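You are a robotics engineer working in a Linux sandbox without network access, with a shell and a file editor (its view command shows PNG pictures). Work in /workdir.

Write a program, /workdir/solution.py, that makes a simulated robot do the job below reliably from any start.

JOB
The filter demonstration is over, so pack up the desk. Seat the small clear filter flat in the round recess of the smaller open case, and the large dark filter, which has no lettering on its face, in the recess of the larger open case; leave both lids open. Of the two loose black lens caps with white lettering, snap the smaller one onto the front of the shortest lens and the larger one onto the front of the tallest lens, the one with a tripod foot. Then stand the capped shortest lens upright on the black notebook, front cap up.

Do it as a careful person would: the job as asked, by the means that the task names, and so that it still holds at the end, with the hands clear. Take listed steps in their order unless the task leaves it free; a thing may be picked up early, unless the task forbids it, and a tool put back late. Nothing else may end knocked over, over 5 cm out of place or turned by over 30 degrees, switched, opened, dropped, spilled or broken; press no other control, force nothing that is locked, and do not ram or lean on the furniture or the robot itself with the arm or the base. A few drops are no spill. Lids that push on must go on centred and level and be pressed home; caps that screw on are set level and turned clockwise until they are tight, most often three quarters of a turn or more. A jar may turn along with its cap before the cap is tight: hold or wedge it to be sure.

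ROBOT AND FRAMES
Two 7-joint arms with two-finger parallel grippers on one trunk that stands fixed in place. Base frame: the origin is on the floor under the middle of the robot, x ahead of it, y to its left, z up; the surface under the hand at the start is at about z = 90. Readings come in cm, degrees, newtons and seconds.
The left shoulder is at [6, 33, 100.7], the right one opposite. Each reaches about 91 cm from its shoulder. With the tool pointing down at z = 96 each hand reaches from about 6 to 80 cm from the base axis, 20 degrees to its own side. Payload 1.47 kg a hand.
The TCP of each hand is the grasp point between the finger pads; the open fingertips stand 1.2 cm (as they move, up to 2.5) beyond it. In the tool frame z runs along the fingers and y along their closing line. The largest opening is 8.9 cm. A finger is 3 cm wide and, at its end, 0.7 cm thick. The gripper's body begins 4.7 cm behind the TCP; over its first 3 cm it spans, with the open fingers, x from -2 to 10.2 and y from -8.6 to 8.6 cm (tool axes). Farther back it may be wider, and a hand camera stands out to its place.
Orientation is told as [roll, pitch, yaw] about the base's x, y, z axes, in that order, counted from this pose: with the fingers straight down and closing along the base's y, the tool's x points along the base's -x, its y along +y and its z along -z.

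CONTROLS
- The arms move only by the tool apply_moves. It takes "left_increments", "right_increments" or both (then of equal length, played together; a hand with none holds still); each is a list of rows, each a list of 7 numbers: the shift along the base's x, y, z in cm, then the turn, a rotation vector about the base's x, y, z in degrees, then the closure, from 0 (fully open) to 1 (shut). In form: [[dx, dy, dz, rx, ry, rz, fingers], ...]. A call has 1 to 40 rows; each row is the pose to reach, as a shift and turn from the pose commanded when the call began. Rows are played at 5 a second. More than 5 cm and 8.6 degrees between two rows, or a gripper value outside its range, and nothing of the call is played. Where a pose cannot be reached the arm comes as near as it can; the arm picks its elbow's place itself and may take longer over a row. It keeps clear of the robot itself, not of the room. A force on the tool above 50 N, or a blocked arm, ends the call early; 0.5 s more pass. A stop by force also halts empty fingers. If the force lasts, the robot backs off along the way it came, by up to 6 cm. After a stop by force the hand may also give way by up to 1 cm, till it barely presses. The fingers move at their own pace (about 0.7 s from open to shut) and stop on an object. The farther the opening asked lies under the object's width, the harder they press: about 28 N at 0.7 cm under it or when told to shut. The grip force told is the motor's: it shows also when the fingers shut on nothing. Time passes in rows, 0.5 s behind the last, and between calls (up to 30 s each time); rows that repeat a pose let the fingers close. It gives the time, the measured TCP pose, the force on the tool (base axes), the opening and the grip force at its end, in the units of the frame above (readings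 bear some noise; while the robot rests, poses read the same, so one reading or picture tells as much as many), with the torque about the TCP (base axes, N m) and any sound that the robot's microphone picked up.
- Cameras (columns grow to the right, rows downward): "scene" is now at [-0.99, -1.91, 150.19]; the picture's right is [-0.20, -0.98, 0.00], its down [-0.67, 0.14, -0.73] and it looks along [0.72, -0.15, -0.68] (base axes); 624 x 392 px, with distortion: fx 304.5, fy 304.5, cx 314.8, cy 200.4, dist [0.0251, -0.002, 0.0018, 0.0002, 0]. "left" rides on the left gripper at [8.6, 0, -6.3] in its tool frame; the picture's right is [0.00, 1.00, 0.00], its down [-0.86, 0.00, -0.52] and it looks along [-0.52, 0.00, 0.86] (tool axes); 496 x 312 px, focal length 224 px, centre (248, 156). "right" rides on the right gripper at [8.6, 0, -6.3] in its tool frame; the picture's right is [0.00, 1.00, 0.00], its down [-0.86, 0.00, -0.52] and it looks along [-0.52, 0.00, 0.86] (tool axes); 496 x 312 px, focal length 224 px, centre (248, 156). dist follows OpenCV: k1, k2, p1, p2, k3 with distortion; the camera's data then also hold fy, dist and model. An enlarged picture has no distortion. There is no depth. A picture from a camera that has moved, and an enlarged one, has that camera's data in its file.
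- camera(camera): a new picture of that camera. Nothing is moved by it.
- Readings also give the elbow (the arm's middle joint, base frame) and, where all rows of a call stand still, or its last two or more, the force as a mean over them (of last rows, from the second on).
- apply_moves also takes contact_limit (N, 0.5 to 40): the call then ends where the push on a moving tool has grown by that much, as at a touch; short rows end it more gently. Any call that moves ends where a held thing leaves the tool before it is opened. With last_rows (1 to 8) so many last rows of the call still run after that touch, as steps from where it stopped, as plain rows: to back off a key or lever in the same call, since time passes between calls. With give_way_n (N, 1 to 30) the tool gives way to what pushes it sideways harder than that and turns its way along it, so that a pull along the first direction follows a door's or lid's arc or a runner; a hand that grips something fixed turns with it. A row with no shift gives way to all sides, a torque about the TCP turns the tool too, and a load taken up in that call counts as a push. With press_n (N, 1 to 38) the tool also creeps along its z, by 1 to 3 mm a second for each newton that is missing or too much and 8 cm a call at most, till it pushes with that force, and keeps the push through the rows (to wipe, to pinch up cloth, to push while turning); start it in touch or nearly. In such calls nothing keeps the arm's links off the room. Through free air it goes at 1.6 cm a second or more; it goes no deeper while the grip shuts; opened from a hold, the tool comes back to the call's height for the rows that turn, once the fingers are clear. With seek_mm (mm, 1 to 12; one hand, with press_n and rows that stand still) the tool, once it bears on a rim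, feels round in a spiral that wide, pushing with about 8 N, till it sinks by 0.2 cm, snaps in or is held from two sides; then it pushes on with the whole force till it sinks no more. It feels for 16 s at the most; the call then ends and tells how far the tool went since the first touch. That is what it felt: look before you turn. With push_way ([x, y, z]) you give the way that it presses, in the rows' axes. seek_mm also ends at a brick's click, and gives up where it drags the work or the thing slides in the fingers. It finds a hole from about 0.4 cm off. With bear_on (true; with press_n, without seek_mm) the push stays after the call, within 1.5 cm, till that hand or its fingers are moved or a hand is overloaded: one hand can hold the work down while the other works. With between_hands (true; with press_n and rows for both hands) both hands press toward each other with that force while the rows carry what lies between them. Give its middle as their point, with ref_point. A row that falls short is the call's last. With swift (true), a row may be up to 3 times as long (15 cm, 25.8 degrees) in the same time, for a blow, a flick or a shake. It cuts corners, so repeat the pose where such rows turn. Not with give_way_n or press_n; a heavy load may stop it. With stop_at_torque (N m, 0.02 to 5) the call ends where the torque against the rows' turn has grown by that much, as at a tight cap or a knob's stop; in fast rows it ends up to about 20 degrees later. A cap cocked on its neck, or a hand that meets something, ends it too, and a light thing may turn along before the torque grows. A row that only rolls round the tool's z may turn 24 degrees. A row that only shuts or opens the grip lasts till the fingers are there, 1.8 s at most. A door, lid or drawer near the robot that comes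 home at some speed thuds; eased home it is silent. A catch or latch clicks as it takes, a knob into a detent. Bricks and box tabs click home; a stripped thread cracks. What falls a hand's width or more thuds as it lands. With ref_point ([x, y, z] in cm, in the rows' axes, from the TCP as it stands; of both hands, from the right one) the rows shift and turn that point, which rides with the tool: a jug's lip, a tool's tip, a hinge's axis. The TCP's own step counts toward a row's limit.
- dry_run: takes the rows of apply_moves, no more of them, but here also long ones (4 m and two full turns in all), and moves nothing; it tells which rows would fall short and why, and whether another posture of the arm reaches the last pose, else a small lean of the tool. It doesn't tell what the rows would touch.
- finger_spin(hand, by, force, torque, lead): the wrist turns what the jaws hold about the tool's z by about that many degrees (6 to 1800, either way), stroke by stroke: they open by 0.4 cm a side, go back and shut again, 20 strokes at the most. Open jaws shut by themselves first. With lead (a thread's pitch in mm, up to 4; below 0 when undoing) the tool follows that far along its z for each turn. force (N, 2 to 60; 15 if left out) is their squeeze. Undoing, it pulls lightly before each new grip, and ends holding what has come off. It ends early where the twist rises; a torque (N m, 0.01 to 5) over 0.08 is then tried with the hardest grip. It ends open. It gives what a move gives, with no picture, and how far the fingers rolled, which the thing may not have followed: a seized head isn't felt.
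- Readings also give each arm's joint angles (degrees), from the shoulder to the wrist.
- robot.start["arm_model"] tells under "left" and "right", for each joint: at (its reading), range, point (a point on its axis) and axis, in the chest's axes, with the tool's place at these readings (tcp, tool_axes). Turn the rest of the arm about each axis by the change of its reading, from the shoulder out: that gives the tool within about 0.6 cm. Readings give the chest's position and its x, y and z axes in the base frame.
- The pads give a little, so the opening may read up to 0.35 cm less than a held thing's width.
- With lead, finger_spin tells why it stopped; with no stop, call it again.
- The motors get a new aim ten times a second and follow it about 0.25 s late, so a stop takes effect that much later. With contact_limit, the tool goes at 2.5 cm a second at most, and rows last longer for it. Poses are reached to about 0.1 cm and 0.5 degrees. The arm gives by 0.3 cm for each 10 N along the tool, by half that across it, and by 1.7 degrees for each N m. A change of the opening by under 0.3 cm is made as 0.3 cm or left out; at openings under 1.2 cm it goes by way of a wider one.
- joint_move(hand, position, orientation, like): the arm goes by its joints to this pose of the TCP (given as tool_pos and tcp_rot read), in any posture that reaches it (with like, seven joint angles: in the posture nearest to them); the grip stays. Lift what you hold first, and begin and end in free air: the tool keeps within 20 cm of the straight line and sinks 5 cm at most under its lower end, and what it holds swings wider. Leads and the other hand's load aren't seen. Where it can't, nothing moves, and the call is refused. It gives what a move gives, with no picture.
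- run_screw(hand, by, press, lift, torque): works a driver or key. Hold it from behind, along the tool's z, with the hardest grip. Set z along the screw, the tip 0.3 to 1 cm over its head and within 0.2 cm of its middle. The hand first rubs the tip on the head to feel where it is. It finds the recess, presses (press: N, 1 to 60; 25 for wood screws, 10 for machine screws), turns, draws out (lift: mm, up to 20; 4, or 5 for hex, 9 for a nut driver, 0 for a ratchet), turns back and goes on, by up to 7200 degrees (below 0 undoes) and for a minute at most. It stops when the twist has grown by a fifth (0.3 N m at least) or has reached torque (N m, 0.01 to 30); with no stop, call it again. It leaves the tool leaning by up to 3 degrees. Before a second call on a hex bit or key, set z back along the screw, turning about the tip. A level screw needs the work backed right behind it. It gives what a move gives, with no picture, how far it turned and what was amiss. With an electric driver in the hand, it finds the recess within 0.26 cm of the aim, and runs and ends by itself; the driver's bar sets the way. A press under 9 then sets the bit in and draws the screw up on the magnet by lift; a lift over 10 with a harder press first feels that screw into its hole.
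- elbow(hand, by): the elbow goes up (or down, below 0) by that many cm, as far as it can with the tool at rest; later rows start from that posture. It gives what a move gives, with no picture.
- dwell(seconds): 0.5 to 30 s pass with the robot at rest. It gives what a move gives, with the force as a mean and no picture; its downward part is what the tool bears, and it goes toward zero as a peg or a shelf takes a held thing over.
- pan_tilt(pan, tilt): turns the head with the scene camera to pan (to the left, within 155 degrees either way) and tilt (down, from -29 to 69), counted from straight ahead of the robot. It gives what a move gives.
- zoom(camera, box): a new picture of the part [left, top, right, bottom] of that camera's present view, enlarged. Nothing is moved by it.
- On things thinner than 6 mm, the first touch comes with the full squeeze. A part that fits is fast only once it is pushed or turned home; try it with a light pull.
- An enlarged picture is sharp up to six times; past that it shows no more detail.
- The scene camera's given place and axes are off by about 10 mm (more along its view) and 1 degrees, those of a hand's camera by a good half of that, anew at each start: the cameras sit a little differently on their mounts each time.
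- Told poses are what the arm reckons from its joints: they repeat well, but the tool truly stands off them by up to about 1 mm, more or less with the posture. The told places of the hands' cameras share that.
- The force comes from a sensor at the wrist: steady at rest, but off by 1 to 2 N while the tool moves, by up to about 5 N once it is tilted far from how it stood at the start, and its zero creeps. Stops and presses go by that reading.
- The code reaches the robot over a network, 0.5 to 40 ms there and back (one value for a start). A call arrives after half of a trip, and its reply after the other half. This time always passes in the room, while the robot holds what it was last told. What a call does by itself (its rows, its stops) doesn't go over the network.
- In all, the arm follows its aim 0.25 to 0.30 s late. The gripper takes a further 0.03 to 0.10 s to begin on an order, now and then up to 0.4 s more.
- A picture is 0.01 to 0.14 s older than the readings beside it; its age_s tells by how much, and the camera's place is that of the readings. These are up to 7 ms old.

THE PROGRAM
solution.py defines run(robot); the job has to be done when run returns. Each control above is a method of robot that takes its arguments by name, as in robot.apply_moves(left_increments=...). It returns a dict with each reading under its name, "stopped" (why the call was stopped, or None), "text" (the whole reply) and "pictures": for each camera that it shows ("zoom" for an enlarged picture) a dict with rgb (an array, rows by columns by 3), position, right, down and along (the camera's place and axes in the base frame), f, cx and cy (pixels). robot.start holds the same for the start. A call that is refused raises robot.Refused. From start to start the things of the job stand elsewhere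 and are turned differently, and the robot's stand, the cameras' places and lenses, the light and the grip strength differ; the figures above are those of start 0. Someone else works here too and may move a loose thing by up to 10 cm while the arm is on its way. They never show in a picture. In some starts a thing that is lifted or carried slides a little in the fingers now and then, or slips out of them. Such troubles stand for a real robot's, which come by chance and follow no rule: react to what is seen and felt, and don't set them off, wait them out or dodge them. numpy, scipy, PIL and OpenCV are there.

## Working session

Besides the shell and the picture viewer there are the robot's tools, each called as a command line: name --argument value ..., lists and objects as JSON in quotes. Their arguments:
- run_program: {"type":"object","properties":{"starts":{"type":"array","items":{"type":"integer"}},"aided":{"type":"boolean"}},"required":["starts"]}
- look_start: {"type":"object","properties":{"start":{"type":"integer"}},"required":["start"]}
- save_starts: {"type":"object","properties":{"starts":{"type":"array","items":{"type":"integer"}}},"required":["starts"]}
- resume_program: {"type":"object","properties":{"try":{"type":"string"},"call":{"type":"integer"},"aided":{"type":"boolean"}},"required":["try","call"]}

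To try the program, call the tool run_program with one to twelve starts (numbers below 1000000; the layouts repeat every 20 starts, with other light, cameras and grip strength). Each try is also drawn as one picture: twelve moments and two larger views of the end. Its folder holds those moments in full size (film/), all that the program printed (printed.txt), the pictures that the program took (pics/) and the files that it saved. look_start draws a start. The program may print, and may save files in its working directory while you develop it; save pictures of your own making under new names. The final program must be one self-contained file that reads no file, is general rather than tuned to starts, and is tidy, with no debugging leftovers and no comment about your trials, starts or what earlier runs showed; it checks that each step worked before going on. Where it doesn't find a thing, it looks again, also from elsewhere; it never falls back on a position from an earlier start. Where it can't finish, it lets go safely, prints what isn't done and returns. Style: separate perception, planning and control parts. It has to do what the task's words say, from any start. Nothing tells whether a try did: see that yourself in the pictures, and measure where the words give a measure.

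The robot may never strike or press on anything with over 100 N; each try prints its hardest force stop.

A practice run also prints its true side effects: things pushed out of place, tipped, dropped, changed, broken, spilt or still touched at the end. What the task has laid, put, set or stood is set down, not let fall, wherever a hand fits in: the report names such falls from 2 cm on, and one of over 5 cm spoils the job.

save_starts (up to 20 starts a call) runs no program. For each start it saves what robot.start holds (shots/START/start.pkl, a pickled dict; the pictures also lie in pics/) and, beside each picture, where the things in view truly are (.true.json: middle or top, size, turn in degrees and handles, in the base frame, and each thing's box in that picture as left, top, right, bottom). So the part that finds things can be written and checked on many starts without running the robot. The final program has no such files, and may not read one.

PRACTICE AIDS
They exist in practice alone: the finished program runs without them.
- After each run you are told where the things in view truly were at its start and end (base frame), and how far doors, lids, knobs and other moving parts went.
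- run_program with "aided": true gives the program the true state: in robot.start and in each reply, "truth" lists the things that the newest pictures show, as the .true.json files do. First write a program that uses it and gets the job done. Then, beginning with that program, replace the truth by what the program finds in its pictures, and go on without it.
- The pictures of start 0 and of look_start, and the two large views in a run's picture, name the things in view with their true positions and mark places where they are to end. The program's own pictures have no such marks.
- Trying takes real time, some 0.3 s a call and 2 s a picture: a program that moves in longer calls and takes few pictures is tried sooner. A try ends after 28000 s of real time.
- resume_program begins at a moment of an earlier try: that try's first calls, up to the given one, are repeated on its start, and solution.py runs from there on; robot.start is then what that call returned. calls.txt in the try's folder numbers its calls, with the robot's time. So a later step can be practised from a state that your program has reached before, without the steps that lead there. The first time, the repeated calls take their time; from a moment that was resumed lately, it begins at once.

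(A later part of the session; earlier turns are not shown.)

```bash
cd /workdir && cat src/e_hand.py
```

```text
# ======================================================================================
# Control: what a hand can do
# ======================================================================================

class Hand:
    """One arm with its camera, and the skills that the job is made of.

    The arms' readings differ a little: the offset is how much higher than its known height this hand felt the desk."""

    def __init__(self, link, side, desk):
        self.link, self.side, self.desk, self.arm = link, side, desk, Arm(link, side)
        self.camera = HandCamera(link, self.arm)
        self.planner = Planner(self.arm.kinematics, desk, self.camera.from_pose)
        self.held, self.grip, self.offset, self.calibrated, self.parked = None, None, 0.0, False, False
        self.tries_to_put_down = 0

    # ---- travelling ----

    @property
    def load(self):
        return self.grip.balls(self.held.shape) if self.held else ()

    @property
    def high(self):
        return self.arm.aim.at[2] > self.desk.height + 31.5

    def travel(self, goal):
        """Goes to a pose if there is a clear way; tells whether there was."""
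        arm = self.arm
        waypoints = self.planner.route(arm.joints, arm.aim, goal, arm.gap, self.load)
        note("go", self.side, [(*w.at.round(1), round(w.yaw)) for w in waypoints or ()], level=2)
        if waypoints:
            arm.move(*waypoints, rest=1)
        return bool(waypoints)

    def swing(self, pose):
        """Goes from one high pose to another and ends with the elbow up; a wide swing is made in two."""
        arm, self.parked = self.arm, False
        here, there = (unit(flat(at - arm.kinematics.shoulder)) for at in (arm.aim.at, pose.at))
        if here @ there < 0.2:
            self.swing(self.planner.high_pose(arm.kinematics.shoulder + 42 * unit(here + there)))
        posture = arm.kinematics.elbow_up(pose)
        if not (posture is not None and arm.swing(pose, posture) or self.travel(pose)):
            raise Trouble(f"the {self.side} hand finds no clear way")

    def visit(self, poses, tries=6):
        """Goes to the first of some poses to which there is a clear way."""
        for goal in islice(poses, tries):
            if self.high and not self.held and (self.parked or goal.at[2] < self.arm.aim.at[2] - 3):
                self.swing(replace(self.planner.high_pose(goal.at, 33.0), yaw=goal.yaw))
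            if self.travel(goal):
                return
        raise Trouble(f"the {self.side} hand finds no clear way")

    def go(self, pose):
        self.visit([pose])

    def draw_back(self, height=HOVER):
        self.arm.move(self.arm.aim.raised(0.8), step=0.4)
        self.arm.move(self.arm.aim.raised(height - 0.8), step=2.0)

    def rise(self):
        if not self.high:
            here = self.arm.aim
            self.visit(replace(self.planner.high_pose(here.at + shift, 33.0), yaw=here.yaw)
                       for shift in np.vstack([np.zeros(3), 15 * heading_ring(5)]))

    def direction(self, outward):
        """A far place at an angle from straight ahead, counted towards this arm's side."""
        shoulder = self.arm.kinematics.shoulder
        return shoulder + 60 * heading(outward * np.sign(shoulder[1]))

    def park(self):
        if not self.parked:
            self.rise()
            self.swing(self.planner.high_pose(self.direction(85), 36.0, farthest=30.0))
            self.parked = True

    # ---- looking ----

    def picture(self, points=None):
        view = self.camera.zoom(points)
        if self.held:
            view.cover(self.held.shape.hulls(*self.grip.thing_at(self.arm.pose), 0.4))
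        return view

    def look_around(self):
        self.desk.take_in(self.picture(), 0.8 if self.calibrated else 1.5)

    def overview(self, at, farthest=45.0):
        self.rise()
        self.arm.set_fingers(FULL_GAP)
        self.swing(self.planner.high_pose(at, lean=25.0, farthest=farthest))
        self.look_around()

    def look_from(self, thing, yaw, **options):
        self.visit(self.planner.viewpoints(thing, yaw, self.arm.gap, self.load, **options))

    def close_up(self, thing):
        view = self.picture(np.vstack(thing.shape.circles(thing.at, thing.up, 1.2 + thing.doubt)))
        for other in self.desk.present(thing):
            if other.kind in ("lens", "book"):
                view.cover(other.hulls(0.3))
        return view

    def find_again(self, thing):
        """Looks for a thing that is not where it was, from here and from higher up."""
        note("lost", thing)
        thing.doubt = max(thing.doubt, 1.5)
        for turn in (None, 0, 120, -120):
            if turn is not None:
                self.look_from(thing, self.arm.kinematics.plain_yaw(thing.at) + turn, heights=(25, 17, 11), margin=4.0)
            self.look_around()
            if thing in self.desk.seen:
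                return
        thing.lost = True
        raise Trouble(f"the {thing.name} is not in sight")

    def measure(self, thing):
        """Fixes a round thing's pose from close up."""
        spin = self.arm.aim.yaw - self.arm.kinematics.plain_yaw(thing.at)
        views = self.views_all_round(thing, (60, -60) if spin > 0 else (-60, 60), ((9, 12, 17, 25, 6),))
        if not self.desk.fix_pose(thing, views):
            thing.doubt = 1.5
            raise Trouble(f"the {thing.name} could not be measured")

    def confirm(self, thing):
        """A last look before the hand comes down on a thing."""
        if not self.desk.fix_place(thing, self.close_up(thing)):
            self.find_again(thing)
            raise Moved(f"the {thing.name} has been moved")

    def views_all_round(self, thing, spins, heights):
        """Close pictures of a thing from several sides; it is looked for anew if it moves meanwhile."""
        for _ in range(3):
            views, plain = [], self.arm.kinematics.plain_yaw(thing.at)
            for spin, choices in product(spins, heights):
                self.look_from(thing, plain + spin, heights=choices)
                views.append(self.close_up(thing))
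                if not self.desk.recognise(thing, views[-1], settle=self.calibrated):
                    break
            else:
                return views
            self.find_again(thing)
        raise Trouble(f"the {thing.name} does not stay in sight")

    def calibrate(self, target, level):
        """Finds how the camera sits on its mount, from a sharp target and, if that is tilted, a level thing."""
        views = self.views_all_round(target, (-120, 0, 120), ((15, 19, 25), (7, 10, 13)))
        done = self.desk.fix_mount(target, views, self.camera.mount)
        if done and tilt_of(target.up) > 1.0:
            views = self.views_all_round(level, (60, -60), ((10, 14, 18),))
            done = self.desk.fix_mount_height(level, views, self.camera.mount)
        if not done:
            raise Trouble(f"the {self.side} camera could not be calibrated")
        self.calibrated = True

    # ---- feeling ----

    def feel(self, pose, above, below, sideways=0.1):
        """How far above a pose the tool meets something, or None."""
        self.arm.move(pose.raised(above), step=2.0)
        self.arm.settle(pose.raised(above), sideways, 0.1)
        if self.arm.touch(pose.raised(-below)):
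            return float((self.arm.pose.at - pose.at) @ UP / pose.up[2])
        return None

    def feel_desk(self, near):
        """Finds the desk's height with the fingertips, on two bare spots that agree."""
        grip, tried, heights = Grip.planned(TOUCH_GAP, 0.0), [], []
        for _ in range(4):
            for station in islice(self.planner.bare_stations(grip, TOUCH_GAP, near, 2.8, shun=tried), 1):
                tried.append(Obstacle(station.pose.at, 0.0, 8.0))
                self.go(station.pose.raised(HOVER + 2))
                self.arm.set_fingers(TOUCH_GAP)
                met = self.feel(station.pose, HOVER, 3.0)
                self.draw_back(HOVER + 1)
                self.arm.set_fingers(FULL_GAP)
                heights += [] if met is None else [self.desk.height + met]
                note("desk felt", station.pose.at.round(), met)
            for low, high in zip(sorted(heights), sorted(heights)[1:]):
                if high - low < 0.25:
                    return (low + high) / 2
        raise Trouble("the fingers did not find the desk")

    def touch_down(self, at, up, gap):
        """How far above a place the fingertips meet something when they are so far apart, or None."""
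        at = at + self.offset * UP
        pose = Grip.planned(gap, 0.0, self.grip.lean).tool_pose(at, up, self.arm.aim.yaw)
        self.arm.move(pose.raised(1.5), step=0.5)
        self.arm.set_fingers(gap)
        met = self.feel(pose, 1.3, 0.4)
        note("touch down", met, float(((fingertips(self.arm.pose, self.arm.gap) - at) @ up).min()), self.arm.gap - gap, level=1)
        return None if met is None else float(((fingertips(self.arm.pose, self.arm.gap) - at) @ up).min())

    def feel_height(self, at, up, gap):
        met = self.touch_down(at, up, gap)
        self.arm.move(self.arm.aim.raised(1.5), step=0.5)
        return met

    def feel_riding(self, disc, case):
        """By how much a filter that was just let go stands higher over its case's walls than it should."""
        walls, ring = (self.feel_height(case.at, case.up, disc.width + wider) for wider in (RELEASE, -0.9))
        note("probe", disc.name, walls, ring, ring - walls - disc.shape.height + CASE_WALL)
        if walls is None or ring is None:
            return np.inf
        disc.at, disc.up = case.at + min(ring - disc.shape.height, walls - CASE_WALL) * case.up, case.up
        return ring - disc.shape.height - min(walls - CASE_WALL, 0.2)

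    # ---- taking ----

    def straddle(self, thing, pose, grip):
        """Brings the open fingers down beside a thing; tells by how much it lies higher than thought."""
        clear = thing.shape.height + CAP_HEIGHT + 0.2 - grip.tips
        self.arm.set_fingers(open_gap(thing))
        self.go(pose.raised(max(HOVER, clear + 1)))
        if thing.kind != "lens" and self.desk.lies_flat(thing):
            to_desk = grip.tips + tip_reach(thing.width) - tip_reach(self.arm.gap)
            met = self.feel(pose.raised(-to_desk), clear + to_desk, 0.4)
            note("desk touch", met, level=1)
            if met is not None and abs(met) < 0.4:
                self.offset = met
                return met
        else:
            met = self.feel(pose.raised(self.offset), clear, 0.0)
            if met is None or met < 0.12:
                return self.offset + (met or 0.0)
        raise Trouble(f"the fingers did not get down beside the {thing.name}")

    def check_grip(self):
        note("true in hand", self.held, self.arm.pose, self.grip, level=1)
        if abs(self.arm.gap - self.held.width) > 0.45:
            raise Trouble(f"the {self.held.name} has slipped")

    def close_on(self, thing, grip):
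        arm = self.arm
        arm.set_fingers(thing.width - 0.9)
        note("gripped", thing.name, self.side, arm.gap, arm.read("gripper_force"))
        if not -0.45 < arm.gap - thing.width < 0.2:
            arm.set_fingers(open_gap(thing))
            raise Missed(f"the fingers missed the {thing.name}")
        self.held, thing.held, thing.lost, thing.host = thing, True, False, None
        self.grip, self.tries_to_put_down = grip.taken(arm.pose, thing.at, thing.up), 0

    def lift(self):
        self.draw_back()
        if self.held:
            self.check_grip()

    def pick(self, thing, station):
        self.arm.set_fingers(FULL_GAP)
        self.look_from(thing, station.pose.yaw)
        self.confirm(thing)
        pose = station.grip.tool_pose(thing.at, thing.up, station.pose.yaw)
        met = self.straddle(thing, pose, station.grip)
        thing.at = thing.at + met * UP
        self.arm.move(pose.raised(met), step=1.0)
        self.arm.settle(pose.raised(met), 0.1, 0.03)
        self.close_on(thing, station.grip)
        self.lift()

    def holds_fast(self, unloaded):
        """Tries the cap in the fingers with a light pull; a lens that comes along is set down again."""
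        seat = self.arm.aim
        self.link.heard()
        self.arm.move(seat.raised(0.5), step=0.1)
        weight = self.arm.weigh() - unloaded
        note("light pull", weight, self.link.sounds)
        if weight < 1.6:
            return False
        self.arm.move(seat, step=0.1)
        return "pop" not in self.link.heard()

    def reach_down(self, thing, base, grip, yaw, above):
        """Takes a thing off a base; the fingers stop where they meet that.  A cap that is fast on a lens stays."""
        thing.at = thing.at + self.offset * UP
        pose, unloaded = grip.tool_pose(thing.at, thing.up, yaw), self.arm.weigh()
        if self.feel(pose, above, 0.0) is None:
            self.arm.settle(pose, 0.1, 0.03)
        self.close_on(thing, grip)
        if base.kind == "lens" and self.holds_fast(unloaded):
            self.let_go(base)
            thing.fell_from = None
        self.lift()

    def take_back(self, thing):
        """Takes hold again of a thing that was just let go on its host."""
        self.arm.set_fingers(thing.width + RELEASE + 0.2)
        self.reach_down(thing, thing.host, planned_grip(thing, self.grip.lean), self.arm.aim.yaw, 1.3)

    def find_on(self, thing, base):
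        """Where a fallen thing lies on a dark base, or None.  On a lens or the notebook only lettering shows."""
        desk, seat = self.desk, seat_of(base)[0]
        disc, lift = (desk["small cap"], thing.shape.height - CAP_SKIRT) if thing.kind == "lens" else (thing, 0.0)
        seat = seat + sum(other.shape.height for other in desk.things if other.host is base) * UP
        guess, views = replace(disc, at=seat + lift * UP, up=UP), []
        within, plain = base.shape.radius + 2.5 * (base.kind == "case"), self.arm.kinematics.plain_yaw(seat)
        self.arm.set_fingers(FULL_GAP)
        for spin in (-60, 60):
            self.look_from(guess, plain + spin, heights=(9, 14, 20, 26), margin=within - 2)
            views.append(self.picture(np.vstack(disc.shape.circles(guess.at, UP, within))))
        at = darkened_place(views, guess, within, desk.present(thing)) if base.kind == "case" \
            else lettered_place(views, guess, within)
        note("on top", thing, base.name, at)
        return at - lift * UP if at is not None and obstacles_of(base)[0].plan_distance(at) < 1 else None

    def take_off(self, thing, base):
        """Takes a fallen thing off a dark base; tells whether it was there."""
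        at, grip = self.find_on(thing, base), planned_grip(thing)
        without = [thing, base] + [other for other in self.desk.things if other.host is base]
        station = at is not None and self.planner.station(grip, at, UP, FULL_GAP, without, self.arm.aim.yaw)
        if not station:
            return False
        self.go(station.pose.raised(HOVER))
        thing.at, thing.up = at, UP
        try:
            self.reach_down(thing, base, grip, station.pose.yaw, 2.5)
        except Missed:
            note("missed on top", thing, base.name)
            self.desk.lose(thing, thing.fell_from)
            self.draw_back()
            return False
        return True

    def reach_across(self, grip, at, roll):
        """Brings a grip to a place between the arms, with the hand level."""
        *way, goal = self.planner.level_way(grip, at, roll)
        self.rise()
        self.go(way[0])
        self.arm.move(*way[1:], goal.raised(1.5))
        self.arm.move(goal, step=0.5)
        self.arm.settle(goal, 0.06, 0.06)

    def turn_upright(self):
        """Backs a level hand away from the other one and points it down again."""
        aim = self.arm.aim
        if tilt_of(aim.up) > 45:
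            at = aim.at + (14 - abs(aim.at[1])) * unit(flat(aim.up))
            self.arm.move(*(Pose(at, aim.yaw, unit(up)) for up in (aim.up, aim.up + UP, UP)))

    def take_over(self, giver, meeting):
        """Takes a cap from the other hand by its other side, with the fingers across that hand's."""
        cap = giver.held
        giver.reach_across(giver.grip, meeting, 0.0)
        at, up = giver.grip.thing_at(giver.arm.pose)
        at, grip = at + cap.shape.height * up, Grip.planned(cap.width, 0.2)
        self.arm.set_fingers(FULL_GAP)
        self.reach_across(grip, at, 90.0)
        self.arm.set_fingers(cap.width - 0.9)
        if not self.arm.gripping:
            self.arm.set_fingers(FULL_GAP)
            raise Trouble(f"the {self.side} hand missed the {cap.name}")
        giver.let_go()
        cap.turn_over()
        cap.at, cap.up = at, -up
        self.close_on(cap, grip)
        self.lift()

    # ---- putting ----

    def carry_to(self, host):
        """Takes the held thing to just above its host; gives the tool pose that would seat it."""
        for _ in range(3):
            station = self.planner.put_station(self.held, self.grip, host, self.arm.aim.yaw)
            if not station:
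                raise Trouble(f"there is no room to put the {self.held.name} on the {host.name}")
            measured_at = host.at
            try:
                if host.kind != "book":
                    self.look_from(host, station.pose.yaw, heights=(5.5, 8, 11, 17))
                    self.confirm(host)
            except Moved:
                self.measure(host)
                continue
            pose = station.pose.shifted(host.at - measured_at).raised(self.offset)
            self.go(pose.raised(HOVER))
            if host.kind == "book" and not self.desk.still_there(host, self.picture()):
                host.lost = True
                raise Trouble(f"the {host.name} has been moved")
            self.check_grip()
            return pose
        raise Trouble(f"the {host.name} does not stay in place")

    def lower_onto(self, host, pose):
        """Lowers the held thing till it is just above its seat."""
        met = self.feel(pose, 1.6, -0.65)
        if met is None:
            met = self.feel(pose, 0.65, 0.4) if host.kind == "book" else self.find_seat(pose, PLAY[host.kind])
        if met is None or met > 0.6:
            raise Trouble(f"the {self.held.name} does not meet the {host.name} where it should")

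    def find_seat(self, pose, play):
        """Touches down on rings of spots till some lie deeper than others, and goes to the middle of those."""
        touches = []
        for spots in (np.vstack([np.zeros(3), 1.15 * heading_ring(4)]), 2.4 * heading_ring(8), 4 * heading_ring(12)):
            for spot in play * spots @ about(UP, pose.yaw).T:
                met = self.feel(pose.shifted(spot), 0.6, 0.4, sideways=0.06)
                if met is None:
                    return None
                touches.append(flat(self.arm.pose.at - pose.raised(met).at) + met * UP)
                self.arm.move(pose.shifted(spot).raised(0.6), step=0.3)
            heights = np.array(touches)[:, 2]
            if np.ptp(heights) > 0.06:
                break
        deepest = np.array(touches)[heights < heights.min() + 0.035].mean(0)
        note("touches", self.held.name, np.round(touches, 2).tolist(), "->", deepest.round(2))
        seat = pose.shifted(flat(deepest))
        self.arm.settle(seat.raised(0.6), 0.05, 0.1)
        self.arm.move(seat.raised(deepest[2] + 0.12), step=0.2)
        self.arm.settle(seat.raised(deepest[2] + 0.12), 0.025, 0.05)
        return deepest[2]

    def snap(self, cap, lens):
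        """Presses on a cap that lies on a lens, harder and harder; tells whether it was heard to snap and felt to sink.

        The arm bends aside under load, so it is steered back over the lens, and the other way as it eases off."""
        cap.at, cap.up = flat(cap.at) + seat_of(lens)[0][2] * UP, UP
        met = self.touch_down(cap.top, UP, TOUCH_GAP)
        if met is None:
            raise Trouble(f"the {cap.name} is not on the {lens.name}")
        arm, axis, steered, sounds = self.arm, self.arm.pose.at, np.zeros(3), ""
        self.link.heard()
        for force in range(5, 33, 3):
            back = flat(axis - arm.pose.at)
            stopped = arm.press(force, back)
            steered, sounds = steered + back, sounds + self.link.heard()
            note("press", force, (arm.pose.at - axis).round(2), arm.read("force"), sounds, stopped, level=1)
            if stopped or "snap" in sounds:
                break
        if not stopped:
            arm.press(force + 3)
        sunk = axis[2] - arm.pose.at[2]
        cap.at = cap.at + (met - sunk) * UP
        for lighter in np.linspace(force, 1, 4)[1:]:
            arm.press(float(lighter), -steered / 3)
        arm.move(arm.aim.raised(1.5), step=0.5)
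        sounds += self.link.heard()
        note("pressed", cap, force, sounds, stopped, sunk, lens)
        return sounds.rfind("snap") > sounds.rfind("pop") and sunk > 0.03

    def let_go(self, host=None):
        """Opens the fingers a little."""
        thing, arm = self.held, self.arm
        thing.at, thing.up = self.grip.thing_at(arm.pose)
        self.held, thing.held, thing.doubt, thing.host = None, False, 0.3, host
        arm.set_fingers(thing.width + RELEASE)

    def put_down(self, near):
        """Sets the held thing on a bare spot of the desk, clear of where it came from."""
        thing = self.held
        origin = Obstacle(thing.at, 0.0, thing.shape.radius + 2.5)
        stations = self.planner.bare_stations(self.grip, open_gap(thing), near, thing.shape.radius + 1.5,
                                              self.arm.aim.yaw, 0.02 if thing.kind == "lens" else 0.003, [origin])
        for station in islice(stations, 0, 40, 8):
            self.go(station.pose.raised(HOVER))
            met = self.feel(station.pose, HOVER, 1.0)
            if met is not None and met < 1.2 + 1.5 * (thing.kind == "lens"):
                self.let_go()
                thing.at, thing.up, thing.doubt = flat(thing.at) + self.desk.height * UP, UP, 0.8
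                note("put down", thing, thing.at.round(1), met)
                self.draw_back()
                return
            self.arm.move(station.pose.raised(HOVER))
        raise Trouble(f"there is no place to set the {thing.name} down")

    def put_straight_down(self):
        """As a last resort, sets the held thing on whatever is below it."""
        thing = self.held
        self.arm.touch(self.arm.aim.at_height(self.desk.height), step=0.3)
        self.let_go()
        self.desk.lose(thing, thing.at)
        note("put straight down", thing)
        self.draw_back()

    def slide(self, case, station, shift):
        """Draws a case along the desk with the fingertips in its recess."""
        self.arm.set_fingers(FULL_GAP)
        self.look_from(case, station.pose.yaw)
        self.confirm(case)
        pose = station.grip.tool_pose(case.at, UP, station.pose.yaw)
        self.arm.set_fingers(TOUCH_GAP)
        self.go(pose.raised(HOVER))
        if self.feel(pose, 1.5, 1.0) is None:
            raise Trouble(f"the fingers missed the {case.name}")
        case.at, case.slid, case.doubt = case.at + shift, case.slid + shift, 1.0
        stopped = self.arm.press(4) or self.arm.press(4, shift)
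        self.draw_back()
        if stopped:
            raise Trouble(f"the {case.name} would not slide: {stopped}")

    def come_free(self):
        """After trouble: lifts off, and sets down what is still in the fingers."""
        thing = self.held
        if thing and not self.arm.gripping:
            self.desk.lose(thing, self.grip.thing_at(self.arm.pose)[0])
            self.held = None
            note("fell", thing, thing.at.round(1), self.arm.pose.at.round(1))
        self.turn_upright()
        below = [o.top for o in self.planner.tall() if o.plan_distance(self.arm.aim.at) < 2]
        lift = max(below, default=self.desk.height + 1.0) + HOVER + 1.5 - self.arm.aim.at[2]
        if lift > 0.8:
            self.draw_back(min(lift, HOVER + 1))
        self.tries_to_put_down += 1
        if self.held and self.tries_to_put_down > 2:
            self.put_straight_down()
        elif self.held:
            self.put_down(thing.at)
```

```bash
cd /workdir && cat src/f_job.py; cat dev/runner.py; cat dev/b.sh; cat dev/k50.py
```

```text
# ======================================================================================
# The job
# ======================================================================================

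class Job:
    ATTEMPTS = 8
    LOOKOUTS = ((-35, 45), (5, 45), (45, 45), (70, 30), (-10, 30), (-60, 33))
    LEANS, STEEP_LEANS = (0, 8, 14), (22, 30, 38)

    def __init__(self, robot):
        self.link, self.desk = Link(robot), (desk := Desk())
        self.filters = [(desk["clear filter"], desk["small case"]), (desk["dark filter"], desk["large case"])]
        self.caps = [(desk["small cap"], desk["short lens"]), (desk["large cap"], desk["tall lens"])]
        self.head = Camera(self.link, "scene")
        self.hands = [Hand(self.link, side, self.desk) for side in ("left", "right")]
        self.failures, self.troubled, self.misses, self.reasons = 0, False, {}, {}

    # ---- finding and measuring ----

    def use(self, hand):
        """Only one hand works at a time; the other waits at its side."""
        for other in self.hands:
            if other is not hand:
                other.park()
        return hand

    def hands_for(self, thing):
        return sorted(self.hands, key=lambda h: h.planner.distance(thing.at) + 5 * h.parked + 12 * (not h.calibrated))

    def look_with_head(self):
        self.use(None)
        view = self.head.zoom()
        for hand in self.hands:
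            arm = hand.arm
            column = [(*(arm.kinematics.shoulder - drop * UP), 8.5) for drop in (0, 8, 16, 24)]
            view.cover(ball_hulls(np.vstack([arm.kinematics.link_balls(arm.joints),
                                             hand_balls(arm.pose, arm.gap)[::3], column])))
        self.desk.take_in(view, 3.5)

    def survey(self, *wanted):
        """Looks where missing things last were, then with the head, then with each hand from several places."""
        def missing():
            return [thing.name for thing in wanted if not thing.found]

        for thing in wanted:
            if thing.lost:
                self.use(self.hands_for(thing)[0]).overview(thing.at)
        if missing():
            self.look_with_head()
        for hand, (outward, farthest) in product(self.hands, self.LOOKOUTS):
            if missing():
                self.use(hand).overview(hand.direction(outward + (0, 14, -14)[self.failures % 3]), farthest)
        if missing():
            raise Trouble("not found: " + ", ".join(missing()))

    def ready(self, hand):
        """Puts a hand to work once the lenses in its way are known; the first time, its camera is calibrated."""
        self.survey(self.desk["tall lens"], self.desk["short lens"])
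        self.use(hand)
        if not hand.calibrated:
            def effort(thing):
                return abs(hand.planner.distance(thing.at) - 42) + 10 * self.misses.get(thing.name, 0)

            low = [t for t in self.desk.standing() if t.shape.height < 1 and t.found and not self.desk.filled(t)]
            if not low:
                raise Trouble("there is nothing to calibrate a camera on")
            target = min(low, key=lambda t: effort(t) + {"large case": 0, "small case": 8}.get(t.name, 25))
            level = min(low, key=lambda t: effort(t) + 30 * (t.kind != "cap"))
            hand.overview(target.at)
            if not self.desk.felt:
                self.desk.set_height(hand.feel_desk(target.at))
            self.misses[target.name] = self.misses.get(target.name, 0) + 1
            hand.calibrate(target, level)
            self.misses = {}
        return hand

    def measure(self, thing):
        self.survey(thing)
        first, second = self.hands_for(thing)
        hand = self.ready(second if self.failures % 3 == 2 and second.planner.distance(thing.at) < 68 else first)
        hand.overview(thing.at)
        if thing.kind != "book":
            thing.lost = thing.fallen and thing not in self.desk.seen
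            hand.measure(thing)
        note("yaw", thing, thing.yaw, level=1)

    # ---- making ready ----

    def get_bearings(self):
        desk = self.desk
        things = [thing for thing in desk.things if thing.name not in ("spare lens", "clear filter")]
        self.survey(*things)
        for hand in self.hands:
            if any(hand is min(self.hands, key=lambda h: h.planner.distance(thing.at)) for thing in things):
                self.ready(hand)
        self.measure(desk["tall lens"])
        self.find_foot(desk["tall lens"])

    def find_foot(self, lens):
        """From above, a lens hides its tripod foot; it is looked at from all round till that has shown plainly."""
        hand = self.ready(self.hands_for(lens)[0])
        outward = bearing(lens.at - hand.arm.kinematics.shoulder)
        for turn in (180, 0, 130, -130, 50, -50):
            if lens.foot_votes.max() < 1.5 * FOOT_KNOWN:
                hand.overview(lens.at + 13 * heading(outward + turn))

    def take(self, thing, stations, leans=LEANS):
        """Picks a thing up with the hand that has the best station, upright if it can; None if there is none."""
        for size in leans:
            options = [(station.merit - 0.3 * hand.parked - (not hand.calibrated), hand, station)
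                       for hand, lean in product(self.hands, {-size, size})
                       if (station := stations(hand.planner, lean))]
            if options:
                _, hand, station = max(options, key=lambda option: option[0])
                note("plan", thing.name, hand.side, station, level=1)
                self.ready(hand).pick(thing, station)
                return hand
        return None

    def take_anyhow(self, thing):
        hand = self.take(thing, lambda planner, lean: planner.pick_station(thing, lean), self.LEANS + self.STEEP_LEANS)
        if not hand:
            raise Trouble(f"neither hand can take the {thing.name}")
        return hand

    def turn_over(self, cap):
        """Passes a cap from one hand to the other, which lays it down the other way up."""
        meeting = np.array([42.0, 0.0, self.desk.height + 36])
        self.look_with_head()
        giver, near = self.take_anyhow(cap), (meeting + cap.at) / 2
        taker = next(hand for hand in self.hands if hand is not giver)
        taker.take_over(giver, meeting)
        giver.turn_upright()
        taker.turn_upright()
        self.use(taker).put_down(near)

    def lay_flat(self, thing):
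        """Measures a thing; one that lies face down or loose on something else is first laid on the bare desk."""
        for base in landing_places(self.desk, thing) if thing.fallen else ():
            hand = self.use(self.hands_for(base)[0])
            if hand.take_off(thing, base):
                if thing.host:
                    return
                hand.put_down(thing.at)
                break
        self.measure(thing)
        if thing.face_down:
            self.turn_over(thing)
            self.measure(thing)
        elif not self.desk.lies_flat(thing):
            self.take_anyhow(thing).put_down(thing.at)
            self.measure(thing)
        thing.fell_from = None

    def free_cases(self):
        """Slides empty cases a little where they lie on one another or leave the hand no room.

        The upper one goes first, since the lower one would carry it along."""
        pairs, planners = [pair for pair in self.filters if not pair[0].host], [hand.planner for hand in self.hands]
        for slides_made in range(5):
            for _, case in pairs:
                expected, case.doubt = case.at, max(case.doubt, 1.0)
                self.measure(case)
                if slides_made:
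                    case.slid = case.slid + flat(case.at - expected)
            slides = [(gain + 10 * case.at[2], case, shift) for disc, case in pairs
                      for gain, shift in helpful_slides(self.desk, planners, case, disc)[:6]]
            for _, case, shift in sorted(slides, key=lambda slide: -slide[0]):
                options = [(hand, station) for hand in self.hands
                           if (station := hand.planner.slide_station(case, shift))]
                if options:
                    hand, station = max(options, key=lambda option: option[1].merit - abs(option[1].grip.lean) / 15)
                    note("slide", case, shift.round(1), case.slid.round(1), hand.side, station)
                    self.ready(hand).slide(case, station, shift)
                    break
            else:
                return

    # ---- the steps ----

    def fetch(self, thing, host):
        """Brings a thing down onto its host; gives the hand that holds it there."""
        if self.failures and host.kind == "case":
            self.free_cases()
        self.measure(host)
        self.lay_flat(thing)
        hand = self.take(thing, lambda planner, lean: planner.transfer(thing, host, lean))
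        if not hand:
            way = flat(host.at - thing.at)
            self.take_anyhow(thing).put_down(thing.at + min(15, norm(way)) * unit(way))
            raise Trouble(f"neither hand could take the {thing.name} straight to the {host.name}")
        hand.lower_onto(host, hand.carry_to(host))
        return hand

    def put(self, thing, host):
        """Sets a thing on its host and finishes it there; where that fails, it counts as fallen."""
        if thing.fallen:
            self.lay_flat(thing)
        if thing.host is host:
            return
        hand = self.fetch(thing, host)
        hand.let_go(host)
        try:
            {"case": self.check_seat, "lens": self.snap_on, "book": self.check_stand}[host.kind](hand, thing, host)
        except Trouble:
            if not thing.held:
                self.desk.lose(thing, thing.at)
            raise
        hand.draw_back()

    def check_seat(self, hand, disc, case):
        if hand.feel_riding(disc, case) > (0.095 if self.failures < 4 else 0.15):
            hand.take_back(disc)
            raise Trouble(f"the {disc.name} did not lie flat in its recess")

    def snap_on(self, hand, cap, lens):
        if not hand.snap(cap, lens):
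            hand.take_back(cap)
        if hand.held:
            raise Trouble(f"the {cap.name} did not snap on")

    def check_stand(self, hand, lens, book):
        hand.draw_back()
        met = hand.feel_height(flat(lens.at) + (book.top[2] + lens.shape.height + CAP_HEIGHT) * UP, UP, TOUCH_GAP)
        note("lens top", met)
        if met is None or not -0.25 < met < 0.5:
            raise Trouble(f"the {lens.name} does not stand capped on the {book.name}")

    def attempt(self, step, *things):
        """Repeats a step till it works; after any trouble the hands are freed and things are looked at anew."""
        self.failures = 0
        while self.failures < self.ATTEMPTS:
            try:
                for hand in self.hands if self.troubled else ():
                    hand.come_free()
                self.troubled = False
                step(*things)
                return
            except Trouble as trouble:
                note("TROUBLE", trouble, level=1)
                self.reasons[things[0] if things else None] = trouble
                self.failures, self.troubled = self.failures + 1, True

    def do(self):
        desk, last = self.desk, (self.desk["short lens"], self.desk["notebook"])
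        self.attempt(self.get_bearings)
        for name in ("large cap", "small cap", "dark filter"):
            self.attempt(self.lay_flat, desk[name])
        self.attempt(self.free_cases)
        for pair in self.filters + self.caps:
            self.attempt(self.put, *pair)
        if desk["small cap"].host:
            self.attempt(self.put, *last)
        self.attempt(self.use, None)
        for thing, host in self.filters + self.caps + [last]:
            if thing.host is not host:
                print(f"Not done: putting the {thing.name} on the {host.name}; {self.reasons.get(thing, 'not begun')}.")


def run(robot):
    Job(robot).do()
import sys; sys.path.insert(0,'/workdir/dev')
from trace_run import traced
def run(robot): traced(robot)
#!/bin/bash
W=${W:-260} /workdir/dev/brief.sh $1 "${2:-TROUBLE|END|probe|pressed|fell|put down|on top|slide}" | sed 's/; the commanded pose.*//; s/clear filter/CF/g; s/dark filter/DF/g; s/ arm did not arrive: stopped in row//; s/  */ /g; s#/workdir/runs/##'
from show import *
st0,out,r=pickle.load(open('/workdir/runs/050_start1032/dump.pkl','rb'))
print([k for k in r], [k for k in st0]); print({k:v for k,v in st0.items() if k in('stopped','text')})
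st=pickle.load(open('/workdir/shots/12/start.pkl','rb'))
K=Kinematics(st['arm_model']['left'],r['chest position'],r['chest axes'])
j=np.array(r['left_joint angles']); b=K.link_balls(j); print(K.forward(j)[2], K.forward(j)[0].round(1))
o=Obstacle(np.array([62,20,90.]),112.2,4.25); d=o.distance(b[:,:3])-b[:,3]; i=np.argsort(d)[:5]; print(i,d[i].round(2),b[i].round(1))
p=out[1]['pictures']['zoom']; v=View(p,Mount(p)); k=2
im=cv2.resize(np.uint8(p['rgb']),None,fx=k,fy=k,interpolation=cv2.INTER_CUBIC)
m=cv2.resize(v.hull_mask(ball_hulls(b/np.array([1,1,1,1.1]))),None,fx=k,fy=k)
cv2.drawContours(im,cv2.findContours(m,cv2.RETR_EXTERNAL,cv2.CHAIN_APPROX_NONE)[0],-1,(255,0,0),1)
m=cv2.resize(v.hull_mask(TALL_LENS.hulls(np.array([62,20,90.]))),None,fx=k,fy=k)
cv2.drawContours(im,cv2.findContours(m,cv2.RETR_EXTERNAL,cv2.CHAIN_APPROX_NONE)[0],-1,(0,255,0),1)
save([im],1)
```

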